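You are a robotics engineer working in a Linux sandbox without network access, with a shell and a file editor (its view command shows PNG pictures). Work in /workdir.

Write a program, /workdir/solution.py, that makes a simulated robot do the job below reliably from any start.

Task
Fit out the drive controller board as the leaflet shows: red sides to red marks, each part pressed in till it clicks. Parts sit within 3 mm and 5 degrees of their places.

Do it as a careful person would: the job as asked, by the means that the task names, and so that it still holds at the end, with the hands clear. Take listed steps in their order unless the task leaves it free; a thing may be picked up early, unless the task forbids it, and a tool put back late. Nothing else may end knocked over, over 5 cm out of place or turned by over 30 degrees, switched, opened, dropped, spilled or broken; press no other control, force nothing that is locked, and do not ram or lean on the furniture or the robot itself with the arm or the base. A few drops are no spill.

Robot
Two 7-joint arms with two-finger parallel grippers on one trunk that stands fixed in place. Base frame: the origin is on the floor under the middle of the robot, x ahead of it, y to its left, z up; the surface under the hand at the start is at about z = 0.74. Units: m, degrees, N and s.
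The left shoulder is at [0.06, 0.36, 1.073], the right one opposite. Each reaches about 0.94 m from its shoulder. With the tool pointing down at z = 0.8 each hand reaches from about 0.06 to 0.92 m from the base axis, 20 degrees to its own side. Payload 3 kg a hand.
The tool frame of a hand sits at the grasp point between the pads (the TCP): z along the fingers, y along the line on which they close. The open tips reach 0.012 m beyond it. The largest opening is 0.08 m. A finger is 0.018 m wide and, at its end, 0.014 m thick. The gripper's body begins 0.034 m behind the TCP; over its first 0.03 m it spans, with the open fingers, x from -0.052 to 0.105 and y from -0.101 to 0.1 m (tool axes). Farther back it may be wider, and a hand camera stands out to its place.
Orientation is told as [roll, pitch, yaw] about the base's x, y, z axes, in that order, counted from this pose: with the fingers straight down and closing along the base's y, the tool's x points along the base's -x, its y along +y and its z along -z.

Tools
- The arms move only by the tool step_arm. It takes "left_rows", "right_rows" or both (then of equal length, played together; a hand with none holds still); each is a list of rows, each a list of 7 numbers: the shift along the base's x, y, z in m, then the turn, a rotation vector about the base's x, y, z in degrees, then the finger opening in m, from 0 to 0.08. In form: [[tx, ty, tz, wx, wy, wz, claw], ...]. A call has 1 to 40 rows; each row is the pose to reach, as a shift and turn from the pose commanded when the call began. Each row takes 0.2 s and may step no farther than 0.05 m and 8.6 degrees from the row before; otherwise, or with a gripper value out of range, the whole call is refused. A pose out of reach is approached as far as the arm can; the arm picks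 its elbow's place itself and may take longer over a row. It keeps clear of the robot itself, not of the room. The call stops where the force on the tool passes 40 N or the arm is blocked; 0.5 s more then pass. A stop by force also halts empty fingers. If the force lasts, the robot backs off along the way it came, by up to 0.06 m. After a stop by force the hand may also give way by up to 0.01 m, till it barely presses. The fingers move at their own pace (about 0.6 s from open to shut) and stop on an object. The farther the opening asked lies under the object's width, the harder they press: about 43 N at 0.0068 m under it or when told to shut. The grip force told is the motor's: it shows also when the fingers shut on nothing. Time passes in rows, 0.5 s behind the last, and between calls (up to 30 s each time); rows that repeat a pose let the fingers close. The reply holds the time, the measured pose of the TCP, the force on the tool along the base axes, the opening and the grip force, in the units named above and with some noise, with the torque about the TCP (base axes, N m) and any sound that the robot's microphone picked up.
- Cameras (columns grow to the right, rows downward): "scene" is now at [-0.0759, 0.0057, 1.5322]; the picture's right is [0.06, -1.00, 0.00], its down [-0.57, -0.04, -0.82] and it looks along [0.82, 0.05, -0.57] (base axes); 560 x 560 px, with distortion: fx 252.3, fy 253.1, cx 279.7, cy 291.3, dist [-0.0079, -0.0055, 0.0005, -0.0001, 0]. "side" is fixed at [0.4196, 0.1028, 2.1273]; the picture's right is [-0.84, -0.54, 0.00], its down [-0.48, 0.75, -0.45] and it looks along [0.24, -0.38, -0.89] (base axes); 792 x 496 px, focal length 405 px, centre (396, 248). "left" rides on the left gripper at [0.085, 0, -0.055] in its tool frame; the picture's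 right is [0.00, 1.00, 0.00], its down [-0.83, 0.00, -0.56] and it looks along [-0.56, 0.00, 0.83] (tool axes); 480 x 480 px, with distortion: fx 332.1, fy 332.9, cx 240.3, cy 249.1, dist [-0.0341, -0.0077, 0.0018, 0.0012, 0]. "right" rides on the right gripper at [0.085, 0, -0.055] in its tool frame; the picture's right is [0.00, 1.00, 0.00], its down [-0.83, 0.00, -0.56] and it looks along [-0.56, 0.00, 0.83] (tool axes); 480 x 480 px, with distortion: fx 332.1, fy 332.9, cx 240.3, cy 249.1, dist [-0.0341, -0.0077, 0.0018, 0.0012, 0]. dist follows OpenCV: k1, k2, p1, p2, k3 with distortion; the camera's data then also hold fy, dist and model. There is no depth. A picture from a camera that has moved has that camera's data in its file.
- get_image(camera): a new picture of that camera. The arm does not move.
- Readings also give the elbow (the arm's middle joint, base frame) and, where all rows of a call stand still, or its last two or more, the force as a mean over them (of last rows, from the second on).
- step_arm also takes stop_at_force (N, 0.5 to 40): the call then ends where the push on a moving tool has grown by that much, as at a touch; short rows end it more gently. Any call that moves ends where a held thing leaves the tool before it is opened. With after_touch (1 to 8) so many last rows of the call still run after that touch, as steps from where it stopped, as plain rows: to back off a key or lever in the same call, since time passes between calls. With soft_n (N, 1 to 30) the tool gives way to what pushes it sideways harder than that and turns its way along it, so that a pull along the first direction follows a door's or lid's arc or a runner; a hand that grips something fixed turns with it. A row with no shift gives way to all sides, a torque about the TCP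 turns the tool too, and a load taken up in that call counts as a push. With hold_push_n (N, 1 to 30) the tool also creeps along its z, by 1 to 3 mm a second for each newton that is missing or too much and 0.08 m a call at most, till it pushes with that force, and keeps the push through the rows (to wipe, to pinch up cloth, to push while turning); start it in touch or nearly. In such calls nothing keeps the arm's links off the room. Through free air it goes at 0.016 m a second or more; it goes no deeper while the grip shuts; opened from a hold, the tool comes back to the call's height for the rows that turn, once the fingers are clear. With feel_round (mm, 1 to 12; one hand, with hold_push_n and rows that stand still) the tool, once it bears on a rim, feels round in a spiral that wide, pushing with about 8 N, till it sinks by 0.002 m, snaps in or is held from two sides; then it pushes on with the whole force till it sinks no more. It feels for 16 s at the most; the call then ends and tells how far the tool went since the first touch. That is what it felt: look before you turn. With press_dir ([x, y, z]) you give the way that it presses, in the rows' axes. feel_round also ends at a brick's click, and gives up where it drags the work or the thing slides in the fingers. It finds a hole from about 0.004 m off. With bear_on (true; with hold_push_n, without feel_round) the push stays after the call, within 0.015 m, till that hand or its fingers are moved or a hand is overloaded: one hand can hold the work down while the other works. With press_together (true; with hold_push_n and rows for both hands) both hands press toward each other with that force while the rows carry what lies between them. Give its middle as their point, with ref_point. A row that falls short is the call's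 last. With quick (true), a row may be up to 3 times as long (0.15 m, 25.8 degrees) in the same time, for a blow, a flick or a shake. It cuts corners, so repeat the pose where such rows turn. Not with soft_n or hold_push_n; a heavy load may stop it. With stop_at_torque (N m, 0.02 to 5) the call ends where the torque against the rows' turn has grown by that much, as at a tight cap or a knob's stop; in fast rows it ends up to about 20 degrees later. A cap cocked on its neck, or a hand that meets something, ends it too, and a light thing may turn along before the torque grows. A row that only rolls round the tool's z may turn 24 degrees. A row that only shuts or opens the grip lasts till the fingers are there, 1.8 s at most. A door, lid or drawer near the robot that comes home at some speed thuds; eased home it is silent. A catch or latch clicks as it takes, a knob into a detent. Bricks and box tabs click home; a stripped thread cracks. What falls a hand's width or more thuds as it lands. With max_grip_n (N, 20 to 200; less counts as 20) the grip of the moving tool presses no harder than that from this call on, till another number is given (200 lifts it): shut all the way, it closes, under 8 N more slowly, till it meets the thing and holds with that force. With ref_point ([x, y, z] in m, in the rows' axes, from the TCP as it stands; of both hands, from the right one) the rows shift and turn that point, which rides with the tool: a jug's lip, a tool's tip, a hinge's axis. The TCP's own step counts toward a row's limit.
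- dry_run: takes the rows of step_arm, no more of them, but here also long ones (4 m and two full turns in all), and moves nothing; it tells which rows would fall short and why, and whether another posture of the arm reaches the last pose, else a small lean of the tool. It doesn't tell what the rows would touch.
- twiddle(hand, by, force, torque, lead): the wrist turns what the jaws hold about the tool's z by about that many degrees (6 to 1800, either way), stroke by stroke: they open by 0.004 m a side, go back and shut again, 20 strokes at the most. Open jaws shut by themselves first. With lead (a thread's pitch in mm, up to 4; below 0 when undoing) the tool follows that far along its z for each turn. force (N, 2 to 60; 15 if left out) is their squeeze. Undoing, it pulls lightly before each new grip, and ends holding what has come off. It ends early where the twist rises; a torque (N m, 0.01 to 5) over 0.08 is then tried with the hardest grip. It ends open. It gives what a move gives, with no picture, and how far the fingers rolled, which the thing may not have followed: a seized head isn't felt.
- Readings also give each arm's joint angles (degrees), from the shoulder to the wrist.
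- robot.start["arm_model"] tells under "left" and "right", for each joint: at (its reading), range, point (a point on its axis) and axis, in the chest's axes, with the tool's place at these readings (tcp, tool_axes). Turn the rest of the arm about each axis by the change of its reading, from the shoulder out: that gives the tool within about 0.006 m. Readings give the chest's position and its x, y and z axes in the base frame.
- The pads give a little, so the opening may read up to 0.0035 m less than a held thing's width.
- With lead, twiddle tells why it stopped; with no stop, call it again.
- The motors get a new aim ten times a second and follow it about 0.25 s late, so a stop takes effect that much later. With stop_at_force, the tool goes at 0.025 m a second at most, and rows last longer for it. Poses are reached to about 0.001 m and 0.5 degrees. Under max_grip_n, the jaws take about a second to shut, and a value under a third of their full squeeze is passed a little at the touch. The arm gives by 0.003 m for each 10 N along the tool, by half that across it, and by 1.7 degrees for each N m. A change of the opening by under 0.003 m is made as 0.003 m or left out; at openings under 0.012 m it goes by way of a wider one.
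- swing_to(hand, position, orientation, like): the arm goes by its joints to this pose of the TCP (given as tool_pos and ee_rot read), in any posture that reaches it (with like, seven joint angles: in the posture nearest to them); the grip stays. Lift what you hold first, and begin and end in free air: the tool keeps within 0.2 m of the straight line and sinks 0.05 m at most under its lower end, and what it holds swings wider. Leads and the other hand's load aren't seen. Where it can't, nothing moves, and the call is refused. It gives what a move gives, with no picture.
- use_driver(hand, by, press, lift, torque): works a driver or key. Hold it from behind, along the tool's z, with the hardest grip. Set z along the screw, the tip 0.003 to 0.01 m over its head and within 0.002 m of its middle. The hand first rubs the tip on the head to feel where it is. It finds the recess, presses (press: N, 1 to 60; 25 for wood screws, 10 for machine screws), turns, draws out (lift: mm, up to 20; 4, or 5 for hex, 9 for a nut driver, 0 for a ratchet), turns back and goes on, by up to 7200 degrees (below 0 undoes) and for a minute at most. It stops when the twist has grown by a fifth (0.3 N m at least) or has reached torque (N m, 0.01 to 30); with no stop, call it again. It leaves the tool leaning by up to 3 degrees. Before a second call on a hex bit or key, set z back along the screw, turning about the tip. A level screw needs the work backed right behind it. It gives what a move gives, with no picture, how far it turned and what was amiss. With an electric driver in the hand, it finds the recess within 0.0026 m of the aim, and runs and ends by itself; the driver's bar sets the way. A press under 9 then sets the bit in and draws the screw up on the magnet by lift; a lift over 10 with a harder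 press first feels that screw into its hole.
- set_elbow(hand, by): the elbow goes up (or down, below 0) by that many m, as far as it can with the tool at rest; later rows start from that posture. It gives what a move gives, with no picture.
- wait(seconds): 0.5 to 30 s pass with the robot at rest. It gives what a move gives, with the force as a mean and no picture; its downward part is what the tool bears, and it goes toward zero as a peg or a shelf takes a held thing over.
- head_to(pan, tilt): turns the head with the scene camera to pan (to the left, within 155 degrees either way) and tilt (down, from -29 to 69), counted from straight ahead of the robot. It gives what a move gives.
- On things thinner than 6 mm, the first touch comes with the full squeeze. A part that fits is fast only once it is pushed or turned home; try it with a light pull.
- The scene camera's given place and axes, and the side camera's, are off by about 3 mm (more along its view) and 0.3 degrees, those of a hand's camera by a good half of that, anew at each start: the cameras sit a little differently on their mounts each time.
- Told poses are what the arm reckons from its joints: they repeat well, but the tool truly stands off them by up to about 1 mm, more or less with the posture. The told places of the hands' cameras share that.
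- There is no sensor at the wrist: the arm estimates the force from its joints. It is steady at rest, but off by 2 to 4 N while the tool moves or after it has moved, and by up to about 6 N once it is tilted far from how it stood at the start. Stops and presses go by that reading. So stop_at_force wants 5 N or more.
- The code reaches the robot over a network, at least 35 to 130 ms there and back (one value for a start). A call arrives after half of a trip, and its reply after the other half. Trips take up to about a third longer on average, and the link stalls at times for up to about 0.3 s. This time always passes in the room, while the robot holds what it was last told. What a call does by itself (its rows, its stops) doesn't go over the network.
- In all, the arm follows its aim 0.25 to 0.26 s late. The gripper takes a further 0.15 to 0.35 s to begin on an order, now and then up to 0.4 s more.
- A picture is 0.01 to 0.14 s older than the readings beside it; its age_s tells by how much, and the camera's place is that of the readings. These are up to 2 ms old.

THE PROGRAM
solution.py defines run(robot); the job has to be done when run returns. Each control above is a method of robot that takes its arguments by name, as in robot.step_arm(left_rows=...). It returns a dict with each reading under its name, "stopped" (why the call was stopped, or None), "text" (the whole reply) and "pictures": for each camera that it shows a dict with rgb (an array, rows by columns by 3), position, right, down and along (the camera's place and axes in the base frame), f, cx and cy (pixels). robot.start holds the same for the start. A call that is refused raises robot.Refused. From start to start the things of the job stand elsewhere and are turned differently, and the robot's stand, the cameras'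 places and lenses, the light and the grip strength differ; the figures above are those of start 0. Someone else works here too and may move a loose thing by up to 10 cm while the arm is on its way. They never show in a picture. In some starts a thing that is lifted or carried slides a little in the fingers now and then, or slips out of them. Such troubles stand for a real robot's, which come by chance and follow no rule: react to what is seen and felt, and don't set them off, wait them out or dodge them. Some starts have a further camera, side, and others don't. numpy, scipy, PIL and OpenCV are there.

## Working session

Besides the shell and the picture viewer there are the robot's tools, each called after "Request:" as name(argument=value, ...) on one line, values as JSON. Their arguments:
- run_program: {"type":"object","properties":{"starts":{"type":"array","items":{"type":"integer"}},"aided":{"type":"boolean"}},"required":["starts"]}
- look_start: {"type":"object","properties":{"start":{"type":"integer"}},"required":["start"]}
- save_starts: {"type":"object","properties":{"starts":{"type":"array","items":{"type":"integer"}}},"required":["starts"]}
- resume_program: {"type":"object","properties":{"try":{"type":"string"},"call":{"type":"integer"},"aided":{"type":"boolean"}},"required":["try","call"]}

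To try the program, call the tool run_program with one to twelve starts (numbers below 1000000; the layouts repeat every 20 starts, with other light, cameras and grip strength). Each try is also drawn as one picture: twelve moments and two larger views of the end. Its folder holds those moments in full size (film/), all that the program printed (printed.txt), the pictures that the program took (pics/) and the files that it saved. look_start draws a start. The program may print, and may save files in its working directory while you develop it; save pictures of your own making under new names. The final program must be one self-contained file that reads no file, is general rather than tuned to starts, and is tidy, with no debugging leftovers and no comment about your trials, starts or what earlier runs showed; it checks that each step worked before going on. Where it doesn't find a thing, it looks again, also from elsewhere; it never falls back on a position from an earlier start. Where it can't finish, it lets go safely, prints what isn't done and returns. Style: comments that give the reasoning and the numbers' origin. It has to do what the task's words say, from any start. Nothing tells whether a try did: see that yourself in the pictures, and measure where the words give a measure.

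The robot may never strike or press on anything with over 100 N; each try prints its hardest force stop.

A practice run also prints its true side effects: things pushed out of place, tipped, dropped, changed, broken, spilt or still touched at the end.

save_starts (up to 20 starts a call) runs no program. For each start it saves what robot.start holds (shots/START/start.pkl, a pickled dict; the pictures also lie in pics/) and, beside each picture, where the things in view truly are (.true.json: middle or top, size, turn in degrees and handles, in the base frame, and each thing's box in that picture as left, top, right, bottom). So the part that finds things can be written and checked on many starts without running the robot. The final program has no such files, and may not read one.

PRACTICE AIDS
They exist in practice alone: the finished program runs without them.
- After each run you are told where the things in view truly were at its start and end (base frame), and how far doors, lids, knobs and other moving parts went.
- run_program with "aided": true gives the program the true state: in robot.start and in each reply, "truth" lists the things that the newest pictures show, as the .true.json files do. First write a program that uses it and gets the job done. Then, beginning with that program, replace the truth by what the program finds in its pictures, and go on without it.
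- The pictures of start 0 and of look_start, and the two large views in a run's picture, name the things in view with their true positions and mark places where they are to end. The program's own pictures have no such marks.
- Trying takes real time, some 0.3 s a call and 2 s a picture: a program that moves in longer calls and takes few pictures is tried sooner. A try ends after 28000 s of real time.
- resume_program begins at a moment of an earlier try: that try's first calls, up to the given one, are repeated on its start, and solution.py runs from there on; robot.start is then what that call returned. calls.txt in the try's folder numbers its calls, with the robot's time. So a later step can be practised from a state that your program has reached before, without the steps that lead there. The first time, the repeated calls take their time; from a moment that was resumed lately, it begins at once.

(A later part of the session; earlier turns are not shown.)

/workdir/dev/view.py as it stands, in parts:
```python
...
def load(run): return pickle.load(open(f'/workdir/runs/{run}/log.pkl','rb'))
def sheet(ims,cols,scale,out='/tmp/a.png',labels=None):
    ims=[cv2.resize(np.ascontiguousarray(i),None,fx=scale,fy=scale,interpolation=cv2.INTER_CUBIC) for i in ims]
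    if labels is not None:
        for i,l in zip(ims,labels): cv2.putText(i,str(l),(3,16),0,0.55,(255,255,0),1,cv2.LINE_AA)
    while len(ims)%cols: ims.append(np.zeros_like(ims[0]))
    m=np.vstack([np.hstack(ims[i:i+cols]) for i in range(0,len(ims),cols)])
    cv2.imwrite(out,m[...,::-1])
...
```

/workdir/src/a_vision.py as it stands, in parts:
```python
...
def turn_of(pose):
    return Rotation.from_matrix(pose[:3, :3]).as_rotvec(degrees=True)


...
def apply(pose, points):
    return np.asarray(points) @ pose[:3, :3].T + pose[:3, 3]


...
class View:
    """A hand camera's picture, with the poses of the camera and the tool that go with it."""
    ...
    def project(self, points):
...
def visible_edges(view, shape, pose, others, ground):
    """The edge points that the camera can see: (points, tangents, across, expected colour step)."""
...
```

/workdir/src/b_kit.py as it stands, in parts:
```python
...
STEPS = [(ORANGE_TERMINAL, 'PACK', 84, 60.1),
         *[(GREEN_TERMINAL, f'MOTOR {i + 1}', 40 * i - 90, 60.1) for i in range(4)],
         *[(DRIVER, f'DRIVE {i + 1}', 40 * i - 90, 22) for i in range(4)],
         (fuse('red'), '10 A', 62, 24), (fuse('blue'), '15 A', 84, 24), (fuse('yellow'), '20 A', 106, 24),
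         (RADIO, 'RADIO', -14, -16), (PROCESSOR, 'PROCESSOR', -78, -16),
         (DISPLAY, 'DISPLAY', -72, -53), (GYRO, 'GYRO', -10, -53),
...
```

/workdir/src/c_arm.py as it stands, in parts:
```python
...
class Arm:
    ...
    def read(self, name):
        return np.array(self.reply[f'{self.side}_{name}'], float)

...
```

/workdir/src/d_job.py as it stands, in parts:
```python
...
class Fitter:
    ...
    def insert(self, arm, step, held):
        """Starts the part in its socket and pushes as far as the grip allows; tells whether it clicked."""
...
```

```bash
cd /workdir && cat src/d_job.py src/z_dev.py; cat dev/off.py dev/pushes.py dev/view.py
```

```text
# ------------------------------------------------------------------ the job

BENCH = 745.     # the task gives the bench's height as about 0.74 m
CLEAR = 44.      # height over the board that clears all that stands on it or on the mat (relay: 36)
BARE_SPOT = (92, -52, 0)  # where the board has nothing but print


class Setback(Exception):
    """Something went otherwise than planned; the step starts again with a look."""


def seat_pose(board, step, above=0.):
    """Pose of a step's part with its foot so far over the socket's mouth."""
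    kind, _, x, y = step
    return board @ shifted(x, y, kind.rim + above)


def grip_pose(kind, lean=0.):
    """The tool's pose in the part's frame. The hand may lean back toward its camera, for more reach."""
    lowest = 9 * np.sin(np.radians(lean))  # a leaning fingertip dips by half its width
    pads = TIP - 5                          # the middle of the pads' hold, beyond the TCP
    return shifted(kind.grip_x, 0, kind.tips + 5 + lowest) @ frame((lean, 0, 0)) @ hand_pose((0, 0, pads), 90)


class Fitter:
    def __init__(self, robot):
        self.arms = [Arm(robot, side) for side in ('right', 'left')]
        self.active = None
        self.board = None
        self.done = []
        self.loose = []  # (kind, pose) of the parts as last seen

    # ---- moving about

    def level(self, height):
        return (BENCH + 20 if self.board is None else self.board[2, 3]) + height

    def use(self, arm):
        """Only one hand works over the mat at a time; the other waits at its own side."""
        if arm is not self.active:
            for other in self.arms:
                if other is not arm:
                    self.park(other)
            self.active = arm

    def park(self, arm):
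        self.travel(arm, hand_pose((500, 360 * arm.outward, self.level(200))))

    def travel(self, arm, goal, hanging=TIP, **options):
        """Rises clear of everything, goes across and comes down; hanging is what is under the TCP."""
        z = max(self.level(CLEAR + hanging), min(arm.aim[2, 3], goal[2, 3]))
        way = [at_height(pose, z) for pose in (arm.aim, goal) if pose[2, 3] < z - 1]
        return arm.move(*way, goal, **options)

    def look_at(self, arm, point, height, yaw=0.):
        """A picture with this point near its middle, taken with the TCP so far over the board."""
        self.use(arm)
        back = .75 * (height + 55) - 85
        goal = frame((0, 0, yaw), (*point[:2], self.level(height))) @ hand_pose((-back, 0, 0))
        out = goal[:2, 3] - arm.shoulder
        goal[:2, 3] = arm.shoulder + out * min(1, REACH / norm(out))
        self.travel(arm, goal, opening=80)
        return arm.look()

    # ---- the board and the cameras

    def fitted(self):
        return [(step[0].shape, seat_pose(self.board, step, -step[0].depth)) for step in self.done]

    def find_board(self, arm=None):
        for x, y, height in ((680, -40, 230), (680, -240, 230), (680, 200, 230), (480, 0, 260)):
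            looker = arm or self.arms[y > 0]
            view = self.look_at(looker, (x, y), height)
            z = self.level(0)
            score, pose = match(view, BOARD, [frame((0, 0, yaw), (x, y, z)) for yaw in range(0, 360, 8)], 190, 3.5)
            score, pose = match(view, BOARD, [pose @ frame((0, 0, yaw)) for yaw in range(-6, 7, 2)], 12, 2)
            others = [(step[0].shape, seat_pose(pose, step, -step[0].depth)) for step in self.done]
            pose, support = fit(BOARD, [view], pose, (1, 1, 5, 10, 10, 10), reach=6, others=others)
            if support > .6:
                self.board = pose
                return
        raise Setback('the board is not to be seen')

    def feel_board(self, arm):
        """Touches the bare board with shut fingers and returns the point touched."""
        spot = apply(self.board, BARE_SPOT)
        self.travel(arm, hand_pose(spot + (0, 0, TIP + 12)), opening=0)
        arm.move(hand_pose(spot + (0, 0, TIP - 10)), step=4, stop_at_force=6)
        if not arm.reply['stopped']:
            raise Setback('the board was not felt')
        arm.push(arm.aim, 2)
        touched = apply(arm.tool, (0, 0, TIP))
        arm.move(raised(arm.tool, 30))
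        return touched

    def calibrate(self, arm):
        """Finds where the camera really sits on the hand, as its told place is some mm off.

        The board has to come out the same from all sides, and at the height where it is felt.
        """
        views, poses = [], []
        for yaw in (0, -80, 80):
            view = self.look_at(arm, self.board[:3, 3], 115, yaw)
            pose = match(view, BOARD, [self.board], 14, 1.5)[1]
            pose, support = fit(BOARD, [view], pose, (1, 1, 5, 10, 10, 10), reach=8)
            if support < .6 or norm(pose[:2, 3] - self.board[:2, 3]) > 14:
                raise Setback('the board has moved')
            views.append(view)
            poses.append(pose)
        touched = self.feel_board(arm)
        marks = np.array([(x, y, 0.) for x in (-60, 60) for y in (-50, 50)])

        def misfit(x):
            change, board = frame(x[:3], x[3:6]), poses[0] @ frame(x[6:9], x[9:])
            seen = [apply(view.camera @ change @ inv(view.camera) @ pose, marks) for view, pose in zip(views, poses)]
            return np.r_[(np.array(seen) - apply(board, marks)).ravel() / .4,
                         apply(inv(board), touched)[2] / .1, x[:6] / (.3, .3, .3, 3, 3, 4)]

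        solution = least_squares(misfit, np.zeros(12))
        if np.abs(solution.fun).max() > 3:
            raise Setback('the pictures of the board disagree')
        arm.mount = arm.mount @ frame(solution.x[:3], solution.x[3:6])
        self.board = poses[0] @ frame(solution.x[6:9], solution.x[9:])

    # ---- finding the parts

    def wanted(self):
        return list(dict.fromkeys(step[0] for step in STEPS if step not in self.done))

    def spots(self, view):
        """Places off the board where something small stands out from its surroundings."""
        cell = 1.5
        points = plane_grid(view.eye[:2] - (20, 220), view.eye[:2] + (340, 220), self.level(MAT + 12), cell)
        seen = cv2.GaussianBlur(view.sample(view.project(points)), (0, 0), 1)
        around = cv2.medianBlur(np.clip(seen / 1.5 + 128, 0, 255).astype(np.uint8), 37)
        strange = cv2.GaussianBlur(norm(seen - (around - 128.) * 1.5, axis=2), (0, 0), 3)
        strange[~view.shows(points) | (np.abs(apply(inv(self.board), points))[..., :2] < (125, 83)).all(-1)] = 0
        found = []
        while strange.max() > 12 and len(found) < 30:
            found.append(points[np.unravel_index(strange.argmax(), strange.shape)])
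            strange[norm(points - found[-1], axis=2) < 22] = 0
        return found

    def recognise(self, view, spot):
        """The wanted part that looks most like what stands at this spot: (correlation, kind, pose)."""
        results = []
        for kind in self.wanted():
            place = (*spot[:2], self.level(MAT + kind.raised))
            poses = [frame((0, 0, yaw), place) for yaw in np.arange(0, kind.period, 20)]
            score, pose = match(view, kind.shape, poses, 22, 1.4, pad=kind.pad)
            if score > .55:
                poses = [pose @ frame((0, 0, yaw)) for yaw in (-10, -5, 0, 5, 10)]
                results.append((*match(view, kind.shape, poses, 4, 1, pad=kind.pad), kind))
        return max(results, key=lambda result: result[0], default=(0, None, None))

    def survey(self, arm, point):
        view = self.look_at(arm, point, 130)
        self.loose = [(kind, pose) for kind, pose in self.loose if not view.shows(pose[None, :3, 3])[0]]
        results = [self.recognise(view, spot) for spot in self.spots(view)]
        for score, pose, kind in sorted(results, key=lambda result: -result[0]):
            if score > .72 and all(norm(pose[:2, 3] - other[:2, 3]) > 15 for _, other in self.loose):
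                self.loose.append((kind, pose))

    def sightings(self, kind):
        """Yields places where such a part was seen, looking about further as they run out."""
        stations = [(side * 215, ahead) for ahead in (50, -60) for side in (1, -1)]
        for station in [None, *stations]:
            if station:
                point = apply(self.board, (*station, 0))
                self.survey(self.arms[int(point[1] > self.board[1, 3])], point)
            while any(entry[0] is kind for entry in self.loose):
                index = max((i for i, entry in enumerate(self.loose) if entry[0] is kind),
                            key=lambda i: self.loose[i][1][1, 3])
                yield self.loose.pop(index)[1]

    # ---- picking up

    def plan_grip(self, step, pose):
        """The arm, and the grip with the least lean, that reach both the part and its socket."""
        kind = step[0]
        for lean in range(0, 21, 4):
            for arm in sorted(self.arms, key=lambda arm: norm(arm.shoulder - pose[:2, 3])):
                grip = grip_pose(kind, lean)
                if arm.reaches(pose @ grip) and arm.reaches(seat_pose(self.board, step) @ grip):
                    return arm, grip
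        raise Setback('it is out of reach')

    def pick(self, step):
        """Picks up a part for this step; returns the arm and the part's pose in its tool frame."""
        kind = step[0]
        for pose in self.sightings(kind):
            off = yaw_of(pose) - yaw_of(self.board)
            pose = pose @ frame((0, 0, wrap(off, kind.period) - off))
            arm, grip = self.plan_grip(step, pose)
            self.use(arm)
            self.travel(arm, raised(pose @ grip, 55), opening=max(kind.width + 24, 50))
            above = arm.look()
            turns = (0,) if kind.period < 10 else range(-8, 9, 4)
            score, pose = match(above, kind.shape, [pose @ frame((0, 0, yaw)) for yaw in turns], 14, .7, pad=kind.pad)
            pads = [(kind.pad, pose)] if kind.pad else []
            sigma = (2 if kind.pad else .2, .2, 5 if kind.period > 10 else .01, 3, 3, .4)
            prior = pose
            pose, support = fit(kind.shape, [above], prior, sigma, others=pads)
            if score > .65 and support > .45:
                break
        else:
            raise Setback('it is not to be seen')
        goal = frame((0, 0, yaw_of(pose)), pose[:3, 3]) @ grip
        arm.move(raised(goal, 26), opening=kind.width + 8, rest=2)
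        if not arm.move(goal, step=5, stop_at_force=10):
            raise Setback('the fingers met something')
        beside = arm.look()
        pose, support = fit(kind.shape, [above, beside], prior, sigma, start=pose, reach=3, others=pads)
        arm.grip(0)
        if not kind.width - 3 < arm.gap < kind.width + 2.5:
            arm.grip(kind.width + 8)
            raise Setback('the grip missed')
        # The pads square the part and draw it to their middle; only its lean and place along them remain.
        tool = inv(pose) @ arm.tool
        square = frame((turn_of(tool @ inv(grip_pose(kind)))[0], 0, 0), (kind.grip_x, *tool[1:3, 3]))
        arm.move(raised(arm.aim, 14), step=7, rest=0)
        return arm, inv(square @ hand_pose((0, 0, 0), 90))

    # ---- setting in

    def check_hold(self, arm, kind):
        if arm.gap < kind.width - 3:
            raise Setback('it slipped out')

    def measure(self, arm, step, held):
        """Measures the board and the held part in one picture; returns the part's pose in the tool frame."""
        kind = step[0]
        view = arm.look()
        others = [*self.fitted(), (kind.shape, view.tool @ held)]
        start = match(view, BOARD, [self.board], 6, 1.2)[1]
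        board, support = fit(BOARD, [view], self.board, (.15, .15, 1, 3, 3, .6), start, 5, others)
        if support < .5:
            raise Setback('the board has moved')
        self.board = board
        held, support = fit(kind.shape, [view], held, (1, .5, .5, .5, .5, .25), others=[(BOARD, board)],
                            ground='board', in_hand=True)
        return held

    def insert(self, arm, step, held):
        """Starts the part in its socket and pushes as far as the grip allows; tells whether it clicked."""
        kind = step[0]
        hanging = -(seat_pose(self.board, step) - seat_pose(self.board, step) @ inv(held))[2, 3]
        self.travel(arm, seat_pose(self.board, step, CLEAR - kind.rim) @ inv(held), hanging, rest=0)
        self.check_hold(arm, kind)
        for nudge in ((0, 0), (0, 0), (0, .7), (0, -.7), (.7, 0), (-.7, 0)):
            arm.move(seat_pose(self.board, step, 5) @ inv(held), step=5, stop_at_force=8)
            self.check_hold(arm, kind)
            held = self.measure(arm, step, held)
            arm.land(seat_pose(self.board, step, 1.5) @ shifted(*nudge) @ inv(held), held[:3, 3], .25)
            line, idle = arm.aim, arm.load

            def depth():
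                return -(inv(seat_pose(self.board, step)) @ arm.tool @ held)[2, 3]

            clicked = arm.push(line, 4.5)
            first = depth()
            clicked |= arm.push(line, 3.5)
            if clicked or depth() > 2.5 or depth() - first > .55:
                break
            arm.relax()
        else:
            raise Setback('it does not go in')
        while not clicked and arm.load - idle < 28 and depth() < min(kind.room - .8, kind.depth + 1.5):
            clicked = arm.push(line, 2.5)
        arm.relax()
        arm.grip(kind.width + 3.5)
        arm.move(raised(arm.aim, kind.shape.bounds[1, 2] - kind.tips + 8), step=8, rest=0)
        return clicked, grip_lean(held)

    def press(self, arm, step, lean):
        """Presses a started part home with the shut fingertips; tells whether it clicked."""
        kind = step[0]
        x, top = kind.press_at
        home = seat_pose(self.board, step, -kind.depth) @ shifted(x, 0, top) @ frame((lean, 0, 0)) @ hand_pose((0, 0, TIP), 90)
        arm.move(raised(home, kind.depth + 8), step=8)
        arm.grip(0)
        arm.land(raised(home, kind.depth + 1), (0, 0, TIP), .6)
        line, idle, clicked = arm.aim, arm.load, False
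        while not clicked and arm.load - idle < 34 and not arm.reply['stopped'] and arm.tool[2, 3] > home[2, 3] - 3:
            clicked = arm.push(line, 2.5)
        arm.move(raised(home, 20), step=8, rest=0)
        return clicked

    def inspect(self, arm, step):
        """How the part stands against its seat: its pose in the frame of that seat, or None."""
        kind = step[0]
        view = self.look_at(arm, seat_pose(self.board, step)[:3, 3], 70)
        seat = seat_pose(self.board, step, -kind.depth)
        self.board = fit(BOARD, [view], self.board, (.15, .15, 1, 3, 3, .6), reach=5,
                         others=[*self.fitted(), (kind.shape, seat)])[0]
        seat = seat_pose(self.board, step, -kind.depth)
        pose, support = fit(kind.shape, [view], seat, (1, 2, 2, 1, 1, .1), reach=5, others=[(BOARD, self.board)], ground='board')
        return inv(seat) @ pose if support > .4 else None

    def do(self, step):
        arm, held = self.pick(step)
        clicked, lean = self.insert(arm, step, held)
        if not clicked:
            clicked = self.press(arm, step, lean)
        self.inspect(arm, step)
        if not clicked:
            print('NO CLICK')
        self.done.append(step)


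def grip_lean(held):
    return turn_of(inv(held) @ inv(hand_pose((0, 0, 0), 90)))[0]


def run(robot):
    fitter = Fitter(robot)
    fitter.find_board()
    for arm in fitter.arms[::-1]:
        fitter.calibrate(arm)
    for step in STEPS:
        try:
            fitter.do(step)
        except Setback as setback:
            print(step[1], 'SETBACK', setback)
            arm = fitter.active
            arm.move(raised(arm.aim, 40))
            if arm.gap < 45 and arm.opening == 0:
                fitter.travel(arm, hand_pose((590, 250 * arm.outward, fitter.level(30))))
                arm.grip(80)
    for arm in fitter.arms:
        fitter.park(arm)


# ================= DEV TAIL =================
import pickle as _pk, time as _time, sys as _sys, traceback as _tb
np.set_printoptions(suppress=True,linewidth=250,precision=2)
_V=[]; _F=[]; _out=open('trace.txt','w'); _ctx={'step':'','calls':0}
def _t(*a): print(*a,file=_out); _out.flush()
def _vec(T): return np.r_[turn_of(T),T[:3,3]]
_NAMES={id(s[0].shape):s[0].name for s in STEPS}; _NAMES[id(BOARD)]='BOARD'
def _caller(n=2):
    f=_sys._getframe(n); o=[]
    while f and len(o)<2:
        if not f.f_code.co_name.startswith(('_','<')): o.append(f.f_code.co_name)
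        f=f.f_back
    return '<'.join(o)
class _R:
    def __init__(s,r): s._r=r; s.start=r.start; s.Refused=r.Refused
    def __getattr__(s,n):
        f=getattr(s._r,n)
        def g(**k):
            _ctx['calls']+=1; r=f(**k); _ctx['last']=r; return r
        return g
_look=Arm.look
def _look2(s):
    v=_look(s); r=_ctx['last']; p=r['pictures'][s.side]; v.n=len(_V)
    _V.append(dict(pic={k:(cv2.imencode('.png',x)[1] if k=='rgb' else x) for k,x in p.items()},tool=v.tool,mount=s.mount,gap=s.gap,hand=s.side,step=_ctx['step'],tag=_caller(),truth=r.get('truth'),call=_ctx['calls']))
    _t('  #%d look %d'%(_ctx['calls'],v.n),_caller()); return v
Arm.look=_look2
_move=Arm.move
def _move2(s,*g,**k):
    ok=_move(s,*g,**k); r=s.reply
    ex=[x for x in r['text'].split('\n') if not x.startswith(('time_s','left_','right_','left joints','right joints','chest','head '))]
    _t('  #%d t%.0f %s %s pos'%(_ctx['calls'],r['time_s'],s.side[0],_caller()),s.tool[:3,3],'d',s.tool[:3,3]-g[-1][:3,3],r[s.side+'_ee_rot'],'F',r[s.side+'_contact_force'],'gap %.1f'%s.gap,'' if ok else 'NOT THERE',ex or '')
    if ex and 'snap' not in ex[0] and 'feel_board' not in _caller(): print('   ',_ctx['step'],'#%d'%_ctx['calls'],_caller(),' '.join(ex)[:150])
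    return ok
Arm.move=_move2
_fit=fit
def fit(shape,views,prior,sigma,*a,**k):
    pose,su=_fit(shape,views,prior,sigma,*a,**k); n=_NAMES.get(id(shape),'?')
    _F.append(dict(name=n,views=[v.n for v in views],prior=prior,pose=pose,support=su,in_hand=k.get('in_hand',False),tag=_caller(),step=_ctx['step']))
    _t('  FIT',n,_caller(),[v.n for v in views],'d',_vec(inv(prior)@pose),'sup %.2f'%su,'at',pose[:3,3]); return pose,su
_match=match
def match(view,shape,*a,**k):
    r=_match(view,shape,*a,**k)
    if 'recognise' not in _caller(): _t('  MATCH',_NAMES.get(id(shape),'?'),_caller(),'%.2f'%r[0],_vec(r[1]))
    return r
_survey=Fitter.survey
def _survey2(s,*a,**k):
    t=_time.time(); _survey(s,*a,**k); _t('  SURVEY %.0fs'%(_time.time()-t),[(e[0].name,e[1][:3,3].round().tolist(),round(yaw_of(e[1]))) for e in s.loose])
Fitter.survey=_survey2
_do=Fitter.do
_STATES={}
def _do2(s,step):
    _ctx['step']=step[1]; _t('=====',step[1],'#%d'%_ctx['calls'])
    _STATES[_ctx['calls']]=dict(board=s.board,done=[STEPS.index(x) for x in s.done],mounts=[a.mount for a in s.arms],aims=[a.aim for a in s.arms])
    return _do(s,step)
Fitter.do=_do2
_run=run
def run(robot):
    t=_time.time()
    try: _run(_R(robot))
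    except Exception: _tb.print_exc(file=_sys.stdout)
    _pk.dump(dict(views=_V,fits=_F,states=_STATES),open('log.pkl','wb')); print('real %.0f s'%(_time.time()-t))
import sys,pickle,time; sys.path.insert(0,'/workdir/dev')
import numpy as np
np.set_printoptions(suppress=True,linewidth=200,precision=2)
exec(open('/workdir/src/a_vision.py').read()+open('/workdir/src/b_kit.py').read())
from view import load,sheet
import vis0
NOM=np.eye(4); NOM[:3,:3]=vis0.CAM_AXES; NOM[:3,3]=vis0.MOUNT
def views(run,mounts=None):
    L=load(run); V=vis0.views_of(L); out=[]
    for p,v in zip(L,V):
        w=View(p,v.tool,mounts[p['hand']] if mounts else NOM,v.gap); w.rgb=p['rgb']; w.tag=p.get('tag'); w.hand=p['hand']; w.truth=p.get('truth'); out.append(w)
    return out
def vec(T): return np.r_[turn_of(T),T[:3,3]]
def over(view,shape,pose,others=(),ground='mat',scale=3,n=66,centre=None):
    P=visible_edges(view,shape,pose,others,ground)[0]; px=view.project(apply(pose,P))
    c=view.project(apply(pose,shape.middle)) if centre is None else centre
    return vis0.overlay(view,[(px,(255,255,0))],scale,(c,n) if n else None)
KINDS=list({k:0 for k,*_ in STEPS})
import re,sys
z0=None
for l in open(f'/workdir/runs/{sys.argv[1]}/trace.txt'):
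    l=l.rstrip()
    if l.startswith('====='): print('\n'+l[6:],end=' '); z0=None
    if l.startswith('  !'): print(l[2:],end=' ')
    m=re.match(r'\s+#(\d+) t\d+ \w (\S+) pos \[(.*?)\] d \[(.*?)\] \[(.*?)\] F \[(.*?)\] gap (\S+)(.*)',l)
    if m:
        p=[float(x) for x in m[3].split()]; F=[float(x) for x in m[6].split(',')]
        if m[2].startswith('land'): print('L',end=''); z0=p
        if m[2].startswith('grip<pick') or m[2].startswith('grip<take'): print('gap',m[7],end=' ')
        if m[2].startswith('push') and z0: print(' %s%.1f:%.0f%s'%('P' if 'press' in m[2] else '',z0[2]-p[2],F[2],'*(%.0f,%.0f)'%(F[0],F[1]) if 'snap' in m[8] else ''),end='')
        if m[2].startswith('relax'): print(' | ',end='')
print()
import pickle,numpy as np,cv2
def load(run): return pickle.load(open(f'/workdir/runs/{run}/log.pkl','rb'))
def sheet(ims,cols,scale,out='/tmp/a.png',labels=None):
    ims=[cv2.resize(np.ascontiguousarray(i),None,fx=scale,fy=scale,interpolation=cv2.INTER_CUBIC) for i in ims]
    if labels is not None:
        for i,l in zip(ims,labels): cv2.putText(i,str(l),(3,16),0,0.55,(255,255,0),1,cv2.LINE_AA)
    while len(ims)%cols: ims.append(np.zeros_like(ims[0]))
    m=np.vstack([np.hstack(ims[i:i+cols]) for i in range(0,len(ims),cols)])
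    cv2.imwrite(out,m[...,::-1])
def proj(p,P):
    R=np.array([p['right'],p['down'],p['along']]); U,_,Vt=np.linalg.svd(R); R=U@Vt
    q=(P-np.array(p['position']))@R.T
    x=q[...,0]/q[...,2]; y=q[...,1]/q[...,2]; k1,k2,p1,p2,k3=p.get('dist',[0]*5)
    r2=x*x+y*y; f=1+k1*r2+k2*r2*r2+k3*r2**3
    return np.stack([p['cx']+p['f']*(x*f+2*p1*x*y+p2*(r2+2*x*x)),p['cy']+p.get('fy',p['f'])*(y*f+p1*(r2+2*y*y)+2*p2*x*y)],-1)
def ortho(p,c,z,w,h,s,grid=10):
    """top view in the object's frame (x right = -Y base, y up = +X base), mm, s px/mm"""
    u,v=np.meshgrid((np.arange(int(w*s))+.5)/s-w/2,h/2-(np.arange(int(h*s))+.5)/s)
    P=np.stack([c[0]+v/1e3,c[1]-u/1e3,np.full_like(u,z)],-1)
    q=proj(p,P).astype(np.float32)
    im=cv2.remap(p['rgb'],q[...,0],q[...,1],cv2.INTER_CUBIC)
    if grid:
        o=im.copy()
        for a in np.arange(-int(w/2//grid)*grid,w/2,grid):
            X=int(round((a+w/2)*s-.5)); cv2.line(o,(X,0),(X,im.shape[0]),(255,255,0),1); cv2.putText(im,'%g'%a,(X+2,12),0,0.4,(255,255,255),1)
        for a in np.arange(-int(h/2//grid)*grid,h/2,grid):
            Y=int(round((h/2-a)*s-.5)); cv2.line(o,(0,Y),(im.shape[1],Y),(255,255,0),1); cv2.putText(im,'%g'%a,(2,Y-2),0,0.4,(255,255,255),1)
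        im=cv2.addWeighted(im,.75,o,.25,0)
    return im
```

```bash
cd /workdir && ls runs runs/007_start16 runs/007_start16/film | head -60; python dev/pushes.py 007_start16; head -c 3000 runs/007_start16/printed.txt
```

```text
runs:
002_start1
003_start0
004_start16
005_start16
006_start0
006_start12
006_start13
006_start15
006_start5
006_start9
007_start16

runs/007_start16:
calls.txt
film
film.png
log.pkl
pics
printed.txt
solution.py
trace.txt

runs/007_start16/film:
00_0s.png
01_28s.png
02_52s.png
03_118s.png
04_190s.png
05_237s.png
06_294s.png
07_363s.png
08_450s.png
09_616s.png
10_760s.png
11_930s.png

PACK #25 gap 15.2 L 3.8:2 7.4:2 7.7:6 7.8:10 7.9:12 8.2:17 9.0:19*(1,-2) | 
MOTOR 1 #50 gap 20.3 LL 3.3:2 7.3:3 7.6:8 7.7:10 7.8:14 8.0:18 8.1:21 8.9:22*(2,-0) | 
MOTOR 2 #80 gap 20.3 LLL 2.2:8 2.2:12 | LL 1.5:6 1.5:11 | LLLLL 3.3:4 6.1:3 7.8:5 7.8:8 7.9:12 8.0:16 8.1:19 9.1:20*(4,0) | 
MOTOR 3 #123 gap 20.3 LLLLL 2.2:5 3.5:7 7.6:4 8.1:8 8.2:10 8.3:12 9.1:16*(3,0) | 
MOTOR 4 #150 gap 20.3 LLLL 2.8:5 7.0:3 8.3:6 8.4:9 8.5:12 8.6:14 8.7:18 8.9:21 9.6:24*(2,2) | 
DRIVE 1 #178 gap 8.2 LLL 1.8:6 2.3:10 | LL 1.4:6 2.2:9 2.6:14 2.7:18 2.8:21 4.7:21 4.9:25 7.8:25*(-5,1) | 
DRIVE 2 #211 gap 8.2 L 2.4:4 2.8:8 | LLL 1.9:6 2.9:8 3.3:12 4.5:15 6.9:15*(-2,-1) | 
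DRIVE 3 #240 gap 8.2 LLL 1.7:5 2.3:7 2.6:11 3.0:16 4.3:18 4.6:21 7.8:18*(-1,-2) | 
DRIVE 4 #265 gap 8.2 L 1.9:6 2.6:9 2.8:11 3.1:15 3.1:20 3.1:22 4.6:22 5.0:26 7.9:25*(-1,1) | 
10 A #290 gap 4.3 LLL 2.7:3 2.9:10 | LL 2.6:4 3.1:8 | LLL 2.7:4 2.7:10 | LL 3.2:4 4.5:8 5.1:11 6.5:12 6.5:16 9.0:16*(0,-0) | 
15 A #337 gap 4.3 LLL 2.3:5 3.3:10 3.5:13 3.8:18 3.7:22 8.3:18*(-2,-1) | 
20 A #361 gap 4.3 LLLLLL 3.2:5 3.6:10 | LLLLLL 2.9:5 3.3:9 | LLLL 3.2:3 3.3:10 | LLLLLL 2.8:4 3.5:9 4.9:10 6.4:12 8.1:13*(1,-0) | 
RADIO #418 gap 32.8 LL 2.1:4 3.2:10 3.5:13 3.7:16 5.0:17 7.8:16*(-1,1) | 
PROCESSOR #442 gap 44.5 L 2.7:5 3.6:8 5.1:11 5.7:14 8.4:14*(4,-0) | 
DISPLAY #463 gap 38.6 L 1.7:5 2.7:10 2.7:14 2.8:18 4.2:20 4.9:23 7.2:23*(-3,2) | 
GYRO #486 gap 20.7 LL 1.9:5 2.5:9 2.6:13 3.0:18 5.1:19 | L P2.7:2 P4.9:3 P6.2:7 P6.6:11 P6.6:14 P7.0:19 P8.1:20*(-2,-4)
RELAY 1 #520 gap 22.2 LL 3.3:4 3.7:9 | LLL 3.3:5 4.6:9 4.9:12 5.7:16 6.4:19 7.1:22 10.8:20*(-2,-2) | 
RELAY 2 #552 gap 22.2 LLLL 2.5:5 3.4:8 4.2:12 4.8:15 5.5:19 7.5:20 9.8:20*(-1,-1) | 
SPEED #578 gap 19.1 LLLLL 4.3:2 8.1:2 10.5:1 11.5:4 11.6:9 11.7:12 12.6:15*(1,-2) | 
real 1509 s
```

View /workdir/start0/pics/000_scene.png

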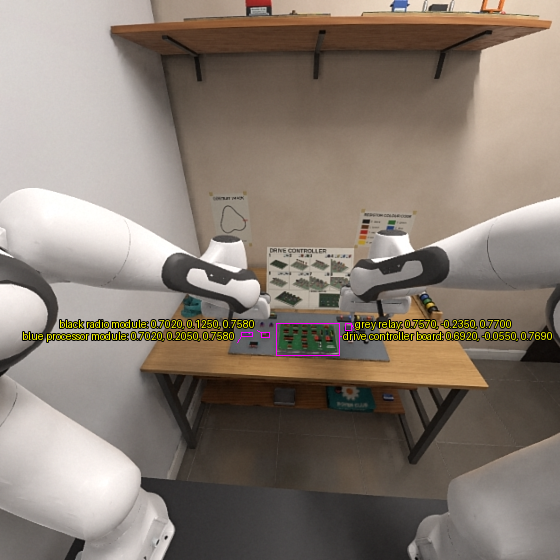

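View /workdir/runs/007_start16/film.png

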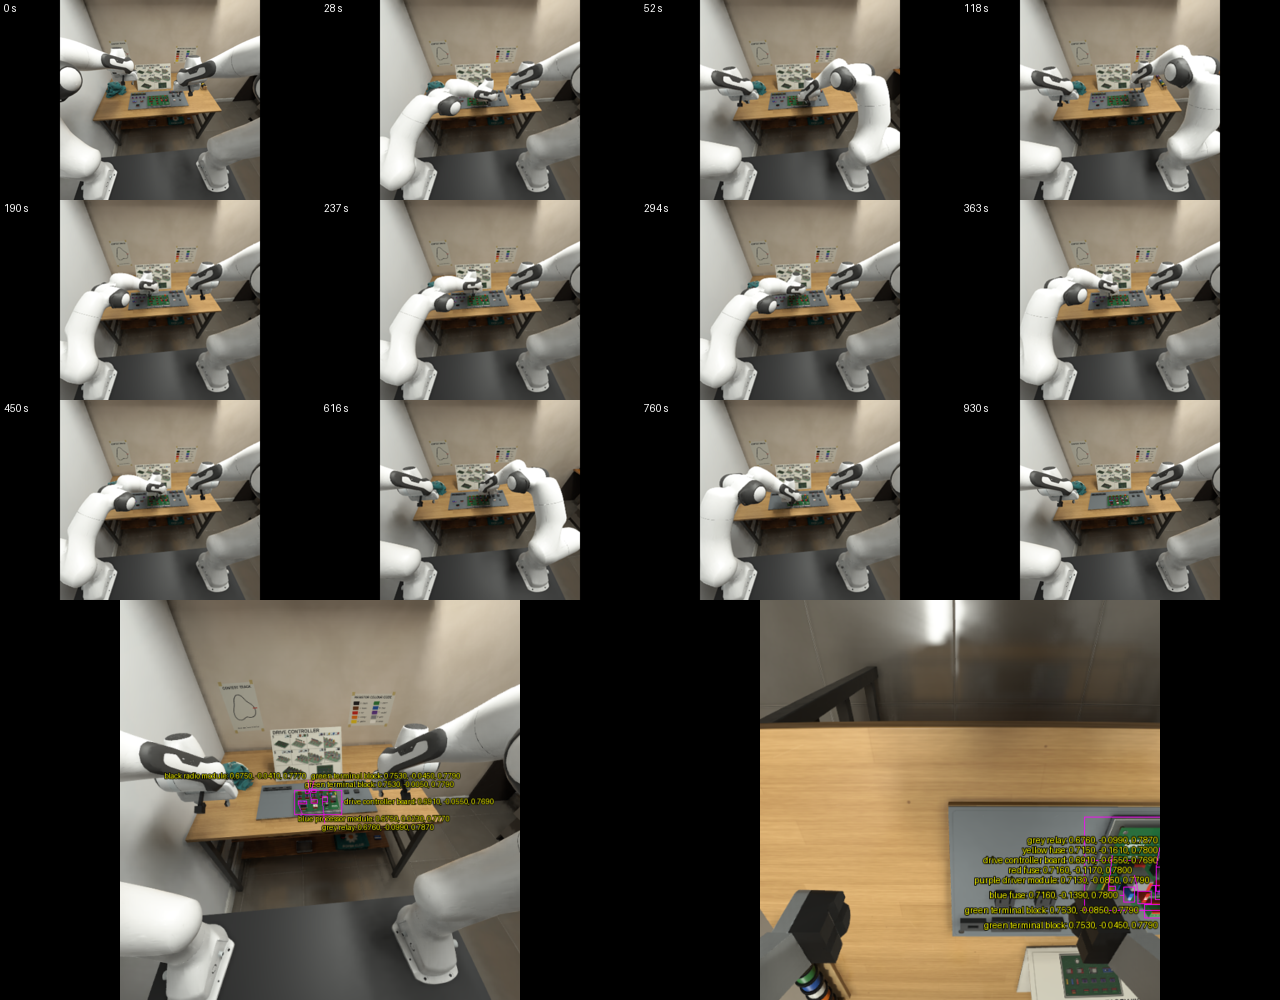

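```bash
cd /workdir && sed -n 1,75p runs/007_start16/trace.txt | cut -c1-200; grep -n "FIT.*inspect" runs/007_start16/trace.txt | grep -v BOARD | cut -c1-170
```

```text
  #1 t2 l travel<park pos [500.  360.2 965.5] d [0.  0.2 0.5] [0.0, 0.0, 0.0] F [0.0, -0.6, 0.4] gap 80.0  
  #2 t4 r travel<look_at pos [551.1 -40.  994.8] d [-0.15  0.   -0.2 ] [-0.1, 0.1, 0.0] F [0.9, -1.1, 0.1] gap 80.0  
  #3 look 0 look_at<find_board
  MATCH BOARD find_board<run 0.80 [  0.    0.  -88.  694.  -57.5 765. ]
  MATCH BOARD find_board<run 0.82 [  0.    0.  -90.  692.  -55.5 765. ]
  FIT BOARD find_board<run [0] d [ 0.05  0.14 -0.   -0.08 -5.23  6.97] sup 0.89 at [686.77 -55.42 771.97]
  #4 t10 r travel<park pos [ 499.6 -360.   972.3] d [-0.4   0.    0.33] [0.0, 0.0, -0.1] F [0.9, 0.7, 0.8] gap 80.0  
  #5 t13 l travel<look_at pos [643.7 -55.2 886.8] d [-0.57  0.22 -0.17] [0.1, 0.1, -0.1] F [0.2, -0.2, -1.4] gap 80.0  
  #6 look 1 look_at<calibrate
  MATCH BOARD calibrate<run 0.76 [  0.15   0.07 -90.   688.27 -52.42 771.97]
  FIT BOARD calibrate<run [1] d [-0.08  0.08 -0.15  0.9   3.4  -4.45] sup 0.95 at [691.67 -53.31 767.52]
  #7 t17 l travel<look_at pos [679.3 -13.5 887.4] d [-0.09  0.07  0.43] [0.2, 0.2, -80.0] F [-1.4, -1.6, -0.4] gap 80.0  
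  #8 look 2 look_at<calibrate
  MATCH BOARD calibrate<run 0.63 [  0.15   0.07 -90.   692.77 -52.42 771.97]
  FIT BOARD calibrate<run [2] d [ 0.13  0.03 -0.19  2.61  1.14 -4.  ] sup 0.93 at [693.92 -55.02 767.96]
  #9 t22 l travel<look_at pos [679.5 -96.9 887.1] d [0.11 0.37 0.13] [0.0, 0.1, 80.0] F [1.1, 0.5, -2.3] gap 80.0  
  #10 look 3 look_at<calibrate
  MATCH BOARD calibrate<run 0.65 [  0.15   0.07 -90.   688.27 -56.92 771.97]
  FIT BOARD calibrate<run [3] d [-0.22 -0.21 -0.13 -1.67  1.26 -4.13] sup 0.92 at [689.54 -55.24 767.84]
  #11 t26 l travel<feel_board pos [ 634.8 -146.5  795.3] d [ 0.04  0.92 -0.4 ] [0.2, 0.0, 0.1] F [-0.5, -0.4, 0.1] gap 0.0  
  #12 t28 l feel_board<calibrate pos [ 634.5 -147.   779.9] d [-0.26  0.42  6.2 ] [0.2, 0.0, 0.1] F [-0.5, -0.1, 1.8] gap 0.0 NOT THERE ["stopped in row 7 (left hand): the force on the tool changed by
  #13 t30 l push<feel_board pos [ 634.5 -147.   779.9] d [0. 0. 2.] [0.1, 0.0, 0.1] F [-1.5, 0.8, 4.9] gap 0.0  
  #14 t31 l feel_board<calibrate pos [ 634.8 -147.3  809.8] d [ 0.3 -0.3 -0.1] [0.1, 0.0, 0.1] F [0.9, 0.8, 0.6] gap 0.0  
  #15 t34 l travel<park pos [500.  360.3 968.1] d [0.   0.3  0.11] [0.1, 0.0, 0.1] F [0.4, -1.0, -1.3] gap 0.0  
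  #16 t37 r travel<look_at pos [649.  -55.  883.1] d [-0.25  0.52  0.11] [0.0, 0.0, 0.0] F [-0.2, -0.4, 0.8] gap 80.0  
  #17 look 4 look_at<calibrate
  MATCH BOARD calibrate<run 0.72 [  0.06  -0.01 -90.2  691.75 -57.02 767.99]
  FIT BOARD calibrate<run [4] d [ 0.02  0.07  0.15 -1.73 -4.27  4.68] sup 0.93 at [687.49 -55.29 772.67]
  #18 t41 r travel<look_at pos [684.1 -12.8 882.9] d [-0.27  0.87 -0.09] [0.0, 0.1, -80.0] F [0.4, -1.3, 0.1] gap 80.0  
  #19 look 5 look_at<calibrate
  MATCH BOARD calibrate<run 0.65 [  0.06  -0.01 -90.2  691.75 -55.52 767.99]
  FIT BOARD calibrate<run [5] d [ 0.16  0.13  0.15 -4.9  -0.62  4.56] sup 0.92 at [691.15 -50.62 772.56]
  #20 t47 r travel<look_at pos [684.3 -96.9 883.4] d [-0.07  0.48  0.41] [0.1, -0.1, 79.9] F [0.4, 1.1, -0.3] gap 80.0  
  #21 look 6 look_at<calibrate
  MATCH BOARD calibrate<run 0.63 [  0.06  -0.01 -90.2  691.75 -57.02 767.99]
  FIT BOARD calibrate<run [6] d [-0.09 -0.15  0.2   3.08 -0.73  4.56] sup 0.91 at [691.01 -60.1  772.55]
  #22 t50 r travel<feel_board pos [ 639.6 -146.9  791.4] d [ 0.16  0.44 -0.5 ] [0.1, 0.0, 0.1] F [0.2, -0.5, -0.3] gap 0.0  
  #23 t52 r feel_board<calibrate pos [ 639.4 -147.2  779.8] d [-0.04  0.14  9.9 ] [0.1, 0.0, 0.1] F [0.0, -0.3, 0.7] gap 0.0 NOT THERE ["stopped in row 6 (right hand): the force on the tool changed by
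  #24 t54 r push<feel_board pos [ 639.4 -147.2  779.8] d [0. 0. 2.] [0.1, 0.0, 0.1] F [-1.5, -0.8, 4.8] gap 0.0  
  #25 t54 r feel_board<calibrate pos [ 639.5 -147.   810. ] d [0.1 0.2 0.2] [0.2, 0.0, 0.1] F [1.3, 0.5, 0.1] gap 0.0  
===== PACK #25
  #26 t56 r travel<look_at pos [ 688.1 -270.7  898. ] d [-0.06 -0.32  0.07] [0.1, 0.3, -0.3] F [0.0, 1.5, 0.1] gap 80.0  
  #27 look 7 look_at<survey
  SURVEY 31s [('yellow fuse', [824.0, -292.0, 753.0], 90), ('knob', [687.0, -301.0, 751.0], -10), ('relay', [757.0, -235.0, 753.0], -90), ('relay', [756.0, -296.0, 753.0], -95), ('orange terminal bloc
  #28 t88 r travel<pick pos [ 825.8 -340.8  829.4] d [ 0.13  0.27 -0.53] [0.0, 0.0, -0.3] F [0.1, 0.1, 0.0] gap 49.9  
  #29 look 8 pick<do
  MATCH orange terminal block pick<do 0.96 [  -0.     -0.    -90.    825.67 -340.37  751.93]
  FIT orange terminal block pick<do [8] d [ 0.48 -0.   -0.14 -0.13 -0.1   0.02] sup 0.91 at [ 825.56 -340.24  751.95]
  #30 t90 r pick<do pos [ 825.5 -340.1  800.6] d [-0.06  0.14 -0.35] [0.0, 0.0, -0.3] F [1.4, -0.5, 0.8] gap 24.2  
  #31 t92 r pick<do pos [ 825.7 -340.3  774.9] d [ 0.14 -0.06 -0.05] [0.0, 0.0, -0.3] F [0.9, -0.4, 0.7] gap 24.2  
  #32 look 9 pick<do
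  FIT orange terminal block pick<do [8, 9] d [ 0.39  0.    0.1  -0.08 -0.18  0.15] sup 0.69 at [ 825.48 -340.29  752.08]
  #33 t93 r grip<pick pos [ 825.7 -340.3  774.9] d [ 0.14 -0.06 -0.05] [0.0, 0.0, -0.3] F [0.8, 0.1, 0.7] gap 15.2  
  #34 t94 r pick<do pos [ 825.5 -340.2  789. ] d [-0.06  0.04  0.05] [0.0, 0.0, -0.3] F [1.0, -0.2, -1.9] gap 15.2  
  #35 t96 r travel<insert pos [ 752.  -139.3  835.1] d [-0.29  0.1   0.24] [-0.2, 0.2, -0.3] F [0.6, -0.8, 0.2] gap 15.2  
  #36 t99 r insert<do pos [ 752.4 -139.2  804.3] d [ 0.04  0.2  -0.06] [-0.2, 0.4, -0.3] F [0.0, -0.2, 1.1] gap 15.2  
  #37 look 10 measure<insert
  MATCH BOARD measure<insert 0.37 [  0.11  -0.09 -90.02 692.   -55.36 767.93]
  FIT BOARD measure<insert [10] d [-0.03  0.03 -0.02 -0.23  0.05 -0.04] sup 0.68 at [692.05 -55.13 767.89]
  FIT orange terminal block measure<insert [10] d [-0.15 -0.01 -0.   -0.06  0.1   0.04] sup 0.39 at [ 0.12  0.06 22.78]
  #38 t101 r land<insert pos [ 752.4 -139.4  800.7] d [ 0.15 -0.14 -0.02] [-0.2, 0.4, -0.3] F [0.0, -0.1, 1.8] gap 15.2  
  #39 t102 r push<insert pos [ 753.  -139.1  796.9] d [0.75 0.16 0.68] [-0.2, 0.3, -0.3] F [1.6, 0.5, 2.0] gap 15.2  
  #40 t104 r push<insert pos [ 752.6 -139.5  793.3] d [ 0.35 -0.24  0.58] [-0.2, 0.1, -0.2] F [3.7, -0.8, 2.2] gap 15.2  
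  #41 t105 r push<insert pos [ 752.6 -139.4  793. ] d [ 0.35 -0.14  2.78] [-0.1, 0.2, -0.3] F [1.6, -1.3, 6.2] gap 15.2  
  #42 t107 r push<insert pos [ 752.8 -139.1  792.9] d [1.41 0.43 5.18] [-0.1, 0.1, -0.3] F [0.3, -1.7, 9.5] gap 15.2  
  #43 t108 r push<insert pos [ 752.7 -139.1  792.8] d [1.7  0.56 7.58] [-0.1, 0.0, -0.3] F [0.9, -2.4, 12.5] gap 15.2  
  #44 t110 r push<insert pos [ 753.2 -139.2  792.5] d [2.58 0.58 9.78] [0.0, -0.2, -0.3] F [-0.4, -1.4, 17.1] gap 15.2  
  #45 t111 r push<insert pos [ 753.  -139.5  791.7] d [ 2.74  0.39 11.48] [0.1, 0.0, -0.3] F [1.2, -1.5, 18.9] gap 15.2  ['heard: snap']
  #46 t112 r relax<insert pos [ 753.1 -139.5  791.7] d [0.1 0.  0. ] [0.1, 0.2, -0.3] F [0.4, -0.5, 2.1] gap 15.2  
  #47 t114 r grip<insert pos [ 753.1 -139.5  791.8] d [0.1 0.  0.1] [0.1, 0.2, -0.3] F [-0.8, -0.3, 1.7] gap 19.1  
  #48 t115 r insert<do pos [ 752.9 -139.4  808.5] d [-0.1  0.1 -0.1] [0.1, 0.2, -0.3] F [0.5, -0.6, -1.1] gap 19.1  
  #49 t116 r travel<look_at pos [ 742.8 -138.7  837.6] d [-0.52  0.48 -0.29] [0.1, -0.2, -0.3] F [-0.3, -0.4, 0.3] gap 79.6  
  #50 look 11 look_at<inspect
  FIT BOARD inspect<do [11] d [-0.02  0.    0.02 -0.07 -0.48  0.08] sup 0.80 at [691.57 -55.05 767.97]
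  FIT orange terminal block inspect<do [11] d [-0.54  0.02  0.05  0.06  1.5   0.01] sup 0.77 at [ 753.14 -139.14  769.02]
75:  FIT orange terminal block inspect<do [11] d [-0.54  0.02  0.05  0.06  1.5   0.01] sup 0.77 at [ 753.14 -139.14  769.02]
116:  FIT green terminal block inspect<do [17] d [-0.47  0.14 -0.21  0.02  1.59  0.01] sup 0.86 at [753.03  34.39 768.88]
174:  FIT green terminal block inspect<do [23] d [-0.53  0.12 -0.1  -0.    1.6   0.01] sup 0.78 at [753.09  -5.34 769.23]
210:  FIT green terminal block inspect<do [27] d [-0.48  0.06 -0.    0.07  1.61  0.01] sup 0.80 at [752.53 -45.42 769.21]
247:  FIT green terminal block inspect<do [31] d [-0.47  0.12 -0.06 -0.    1.61  0.02] sup 0.83 at [752.5  -85.38 768.99]
292:  FIT driver inspect<do [36] d [ 0.01 -0.15 -0.04  0.18 -0.09  0.  ] sup 0.91 at [712.65  34.54 770.41]
333:  FIT driver inspect<do [41] d [-0.1  -0.15  0.09  0.19  0.45  0.01] sup 0.89 at [713.26  -5.79 770.32]
367:  FIT driver inspect<do [45] d [-0.02 -0.22  0.02  0.12 -0.03  0.  ] sup 1.00 at [712.86 -45.57 770.23]
401:  FIT driver inspect<do [49] d [ 0.06 -0.19  0.09  0.18 -0.06  0.  ] sup 0.92 at [712.88 -85.61 770.29]
466:  FIT red fuse inspect<do [56] d [-0.01 -0.02 -0.33 -0.05  0.13  0.  ] sup 1.00 at [ 715.38 -117.32  769.64]
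499:  FIT blue fuse inspect<do [60] d [-0.03 -0.06 -0.06 -0.03  0.22  0.  ] sup 1.00 at [ 715.56 -139.07  769.59]
574:  FIT yellow fuse inspect<do [67] d [ 0.04 -0.04 -0.04 -0.03 -0.16 -0.  ] sup 1.00 at [ 715.03 -161.43  769.82]
607:  FIT radio inspect<do [71] d [ 0.13 -0.44  0.46  0.15  0.16  0.  ] sup 0.90 at [675.16 -41.86 770.43]
637:  FIT processor inspect<do [75] d [-0.15  0.23 -0.1   0.07  0.06  0.  ] sup 0.89 at [675.08  22.36 770.45]
669:  FIT display inspect<do [79] d [ 0.08 -0.23  0.09  0.23  0.19  0.  ] sup 0.96 at [637.93  16.1  770.49]
712:  FIT gyro inspect<do [83] d [-0.3   1.52 -1.07  0.11  0.97  0.01] sup 0.90 at [639.29 -45.5  770.04]
756:  FIT relay inspect<do [88] d [ 0.05  0.22  0.04  0.03 -0.15  0.  ] sup 0.79 at [675.2  -99.27 770.25]
791:  FIT relay inspect<do [92] d [ 0.17 -0.15  0.14  0.06 -0.26  0.  ] sup 0.86 at [ 674.97 -145.22  770.25]
827:  FIT knob inspect<do [96] d [-0.06 -0.09 -0.   -0.01  0.39  0.  ] sup 0.69 at [ 638.7  -105.18  776.54]
```

```bash
cd /workdir && cat > dev/new.py <<'EOF'
# loader for logs of runs >= 007
import sys,pickle,time; sys.path.insert(0,'/workdir/dev')
import numpy as np
np.set_printoptions(suppress=True,linewidth=200,precision=2)
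exec(''.join(open('/workdir/src/'+f).read() for f in sorted(__import__('os').listdir('/workdir/src')) if f[0]!='z' and f.endswith('.py')))
from view import sheet
def log(run):
    L=pickle.load(open(f'/workdir/runs/{run}/log.pkl','rb')); V=[]
    for i,d in enumerate(L['views']):
        p=dict(d['pic']); p['rgb']=cv2.imdecode(p['rgb'],1)
        v=View(p,d['tool'],d['mount'],d['gap']); v.rgb=p['rgb']; v.n=i
        for k in ('tag','hand','truth','step','call','gap'): setattr(v,k,d[k])
        V.append(v)
    return V,L['fits'],L['states']
def vec(T): return np.r_[turn_of(T),T[:3,3]]
def crop(view,point,n=66,scale=3,marks=()):
    c=view.project(np.array(point,float)); M=np.array([[scale,0,(n-c[0])*scale],[0,scale,(n-c[1])*scale]])
    im=cv2.warpAffine(view.rgb,M,(2*n*scale,2*n*scale),flags=cv2.INTER_CUBIC)
    for px,col in marks:
        for q in px@M[:,:2].T+M[:,2]: cv2.circle(im,(int(round(q[0])),int(round(q[1]))),0,col,-1)
    return im[::-1,::-1].copy()
def over(view,shape,pose,others=(),ground='mat',scale=3,n=66):
    P=visible_edges(view,shape,pose,others,ground)[0]
    return crop(view,apply(pose,shape.middle),n,scale,[(view.project(apply(pose,P)),(255,255,0))])
KINDS={k.name:k for k,*_ in STEPS}
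EOF
cat > /tmp/t.py <<'EOF'
exec(open('/workdir/dev/new.py').read())
V,F,S=log('007_start16')
for t in V[83].truth: print(t)
sheet([V[i].rgb[::-1,::-1] for i in (7,82,83,96)],2,1.3)
EOF
python /tmp/t.py | cut -c1-260
```

```text
{'name': 'drive controller board', 'centre': [0.691, -0.055, 0.769], 'size': [0.25, 0.166, 0.037], 'yaw': -90.0, 'tilt': 0, 'foot_top_z': [0.751, 0.788]}
{'name': 'purple driver module', 'centre': [0.713, 0.034, 0.779], 'size': [0.02, 0.015, 0.019], 'yaw': -90.0, 'tilt': 1, 'foot_top_z': [0.77, 0.789]}
{'name': 'green terminal block', 'centre': [0.753, 0.035, 0.779], 'size': [0.021, 0.012, 0.02], 'yaw': -90.0, 'tilt': 0, 'foot_top_z': [0.769, 0.789]}
{'name': 'purple driver module', 'centre': [0.713, -0.006, 0.78], 'size': [0.02, 0.015, 0.019], 'yaw': -90.0, 'tilt': 0, 'foot_top_z': [0.771, 0.79]}
{'name': 'green terminal block', 'centre': [0.753, -0.005, 0.779], 'size': [0.021, 0.012, 0.02], 'yaw': -90.0, 'tilt': 0, 'foot_top_z': [0.769, 0.789]}
{'name': 'purple driver module', 'centre': [0.713, -0.045, 0.779], 'size': [0.02, 0.015, 0.019], 'yaw': -90.0, 'tilt': 0, 'foot_top_z': [0.77, 0.789]}
{'name': 'green terminal block', 'centre': [0.753, -0.045, 0.779], 'size': [0.021, 0.012, 0.02], 'yaw': -90.0, 'tilt': 0, 'foot_top_z': [0.769, 0.789]}
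{'name': 'purple driver module', 'centre': [0.713, -0.086, 0.779], 'size': [0.02, 0.015, 0.019], 'yaw': -90.0, 'tilt': 0, 'foot_top_z': [0.77, 0.789]}
{'name': 'green terminal block', 'centre': [0.753, -0.085, 0.779], 'size': [0.021, 0.012, 0.02], 'yaw': -90.0, 'tilt': 0, 'foot_top_z': [0.769, 0.789]}
{'name': 'orange terminal block', 'centre': [0.753, -0.139, 0.779], 'size': [0.016, 0.012, 0.02], 'yaw': -90.0, 'tilt': 0, 'foot_top_z': [0.769, 0.789]}
{'name': 'red fuse', 'centre': [0.716, -0.117, 0.78], 'size': [0.005, 0.019, 0.019], 'yaw': -90.0, 'tilt': 0, 'foot_top_z': [0.77, 0.789]}
{'name': 'blue fuse', 'centre': [0.716, -0.139, 0.78], 'size': [0.005, 0.019, 0.019], 'yaw': -90.0, 'tilt': 0, 'foot_top_z': [0.77, 0.789]}
{'name': 'blue processor module', 'centre': [0.675, 0.023, 0.777], 'size': [0.046, 0.018, 0.014], 'yaw': -90.0, 'tilt': 0, 'foot_top_z': [0.77, 0.784]}
{'name': 'black radio module', 'centre': [0.675, -0.042, 0.777], 'size': [0.034, 0.022, 0.013], 'yaw': -90.0, 'tilt': 1, 'foot_top_z': [0.77, 0.784]}
{'name': 'grey relay', 'centre': [0.757, -0.235, 0.77], 'size': [0.023, 0.016, 0.034], 'yaw': -90.0, 'tilt': 0, 'foot_top_z': [0.753, 0.787]}
{'name': 'grey relay', 'centre': [0.757, -0.295, 0.77], 'size': [0.023, 0.016, 0.034], 'yaw': -90.0, 'tilt': 0, 'foot_top_z': [0.753, 0.787]}
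```

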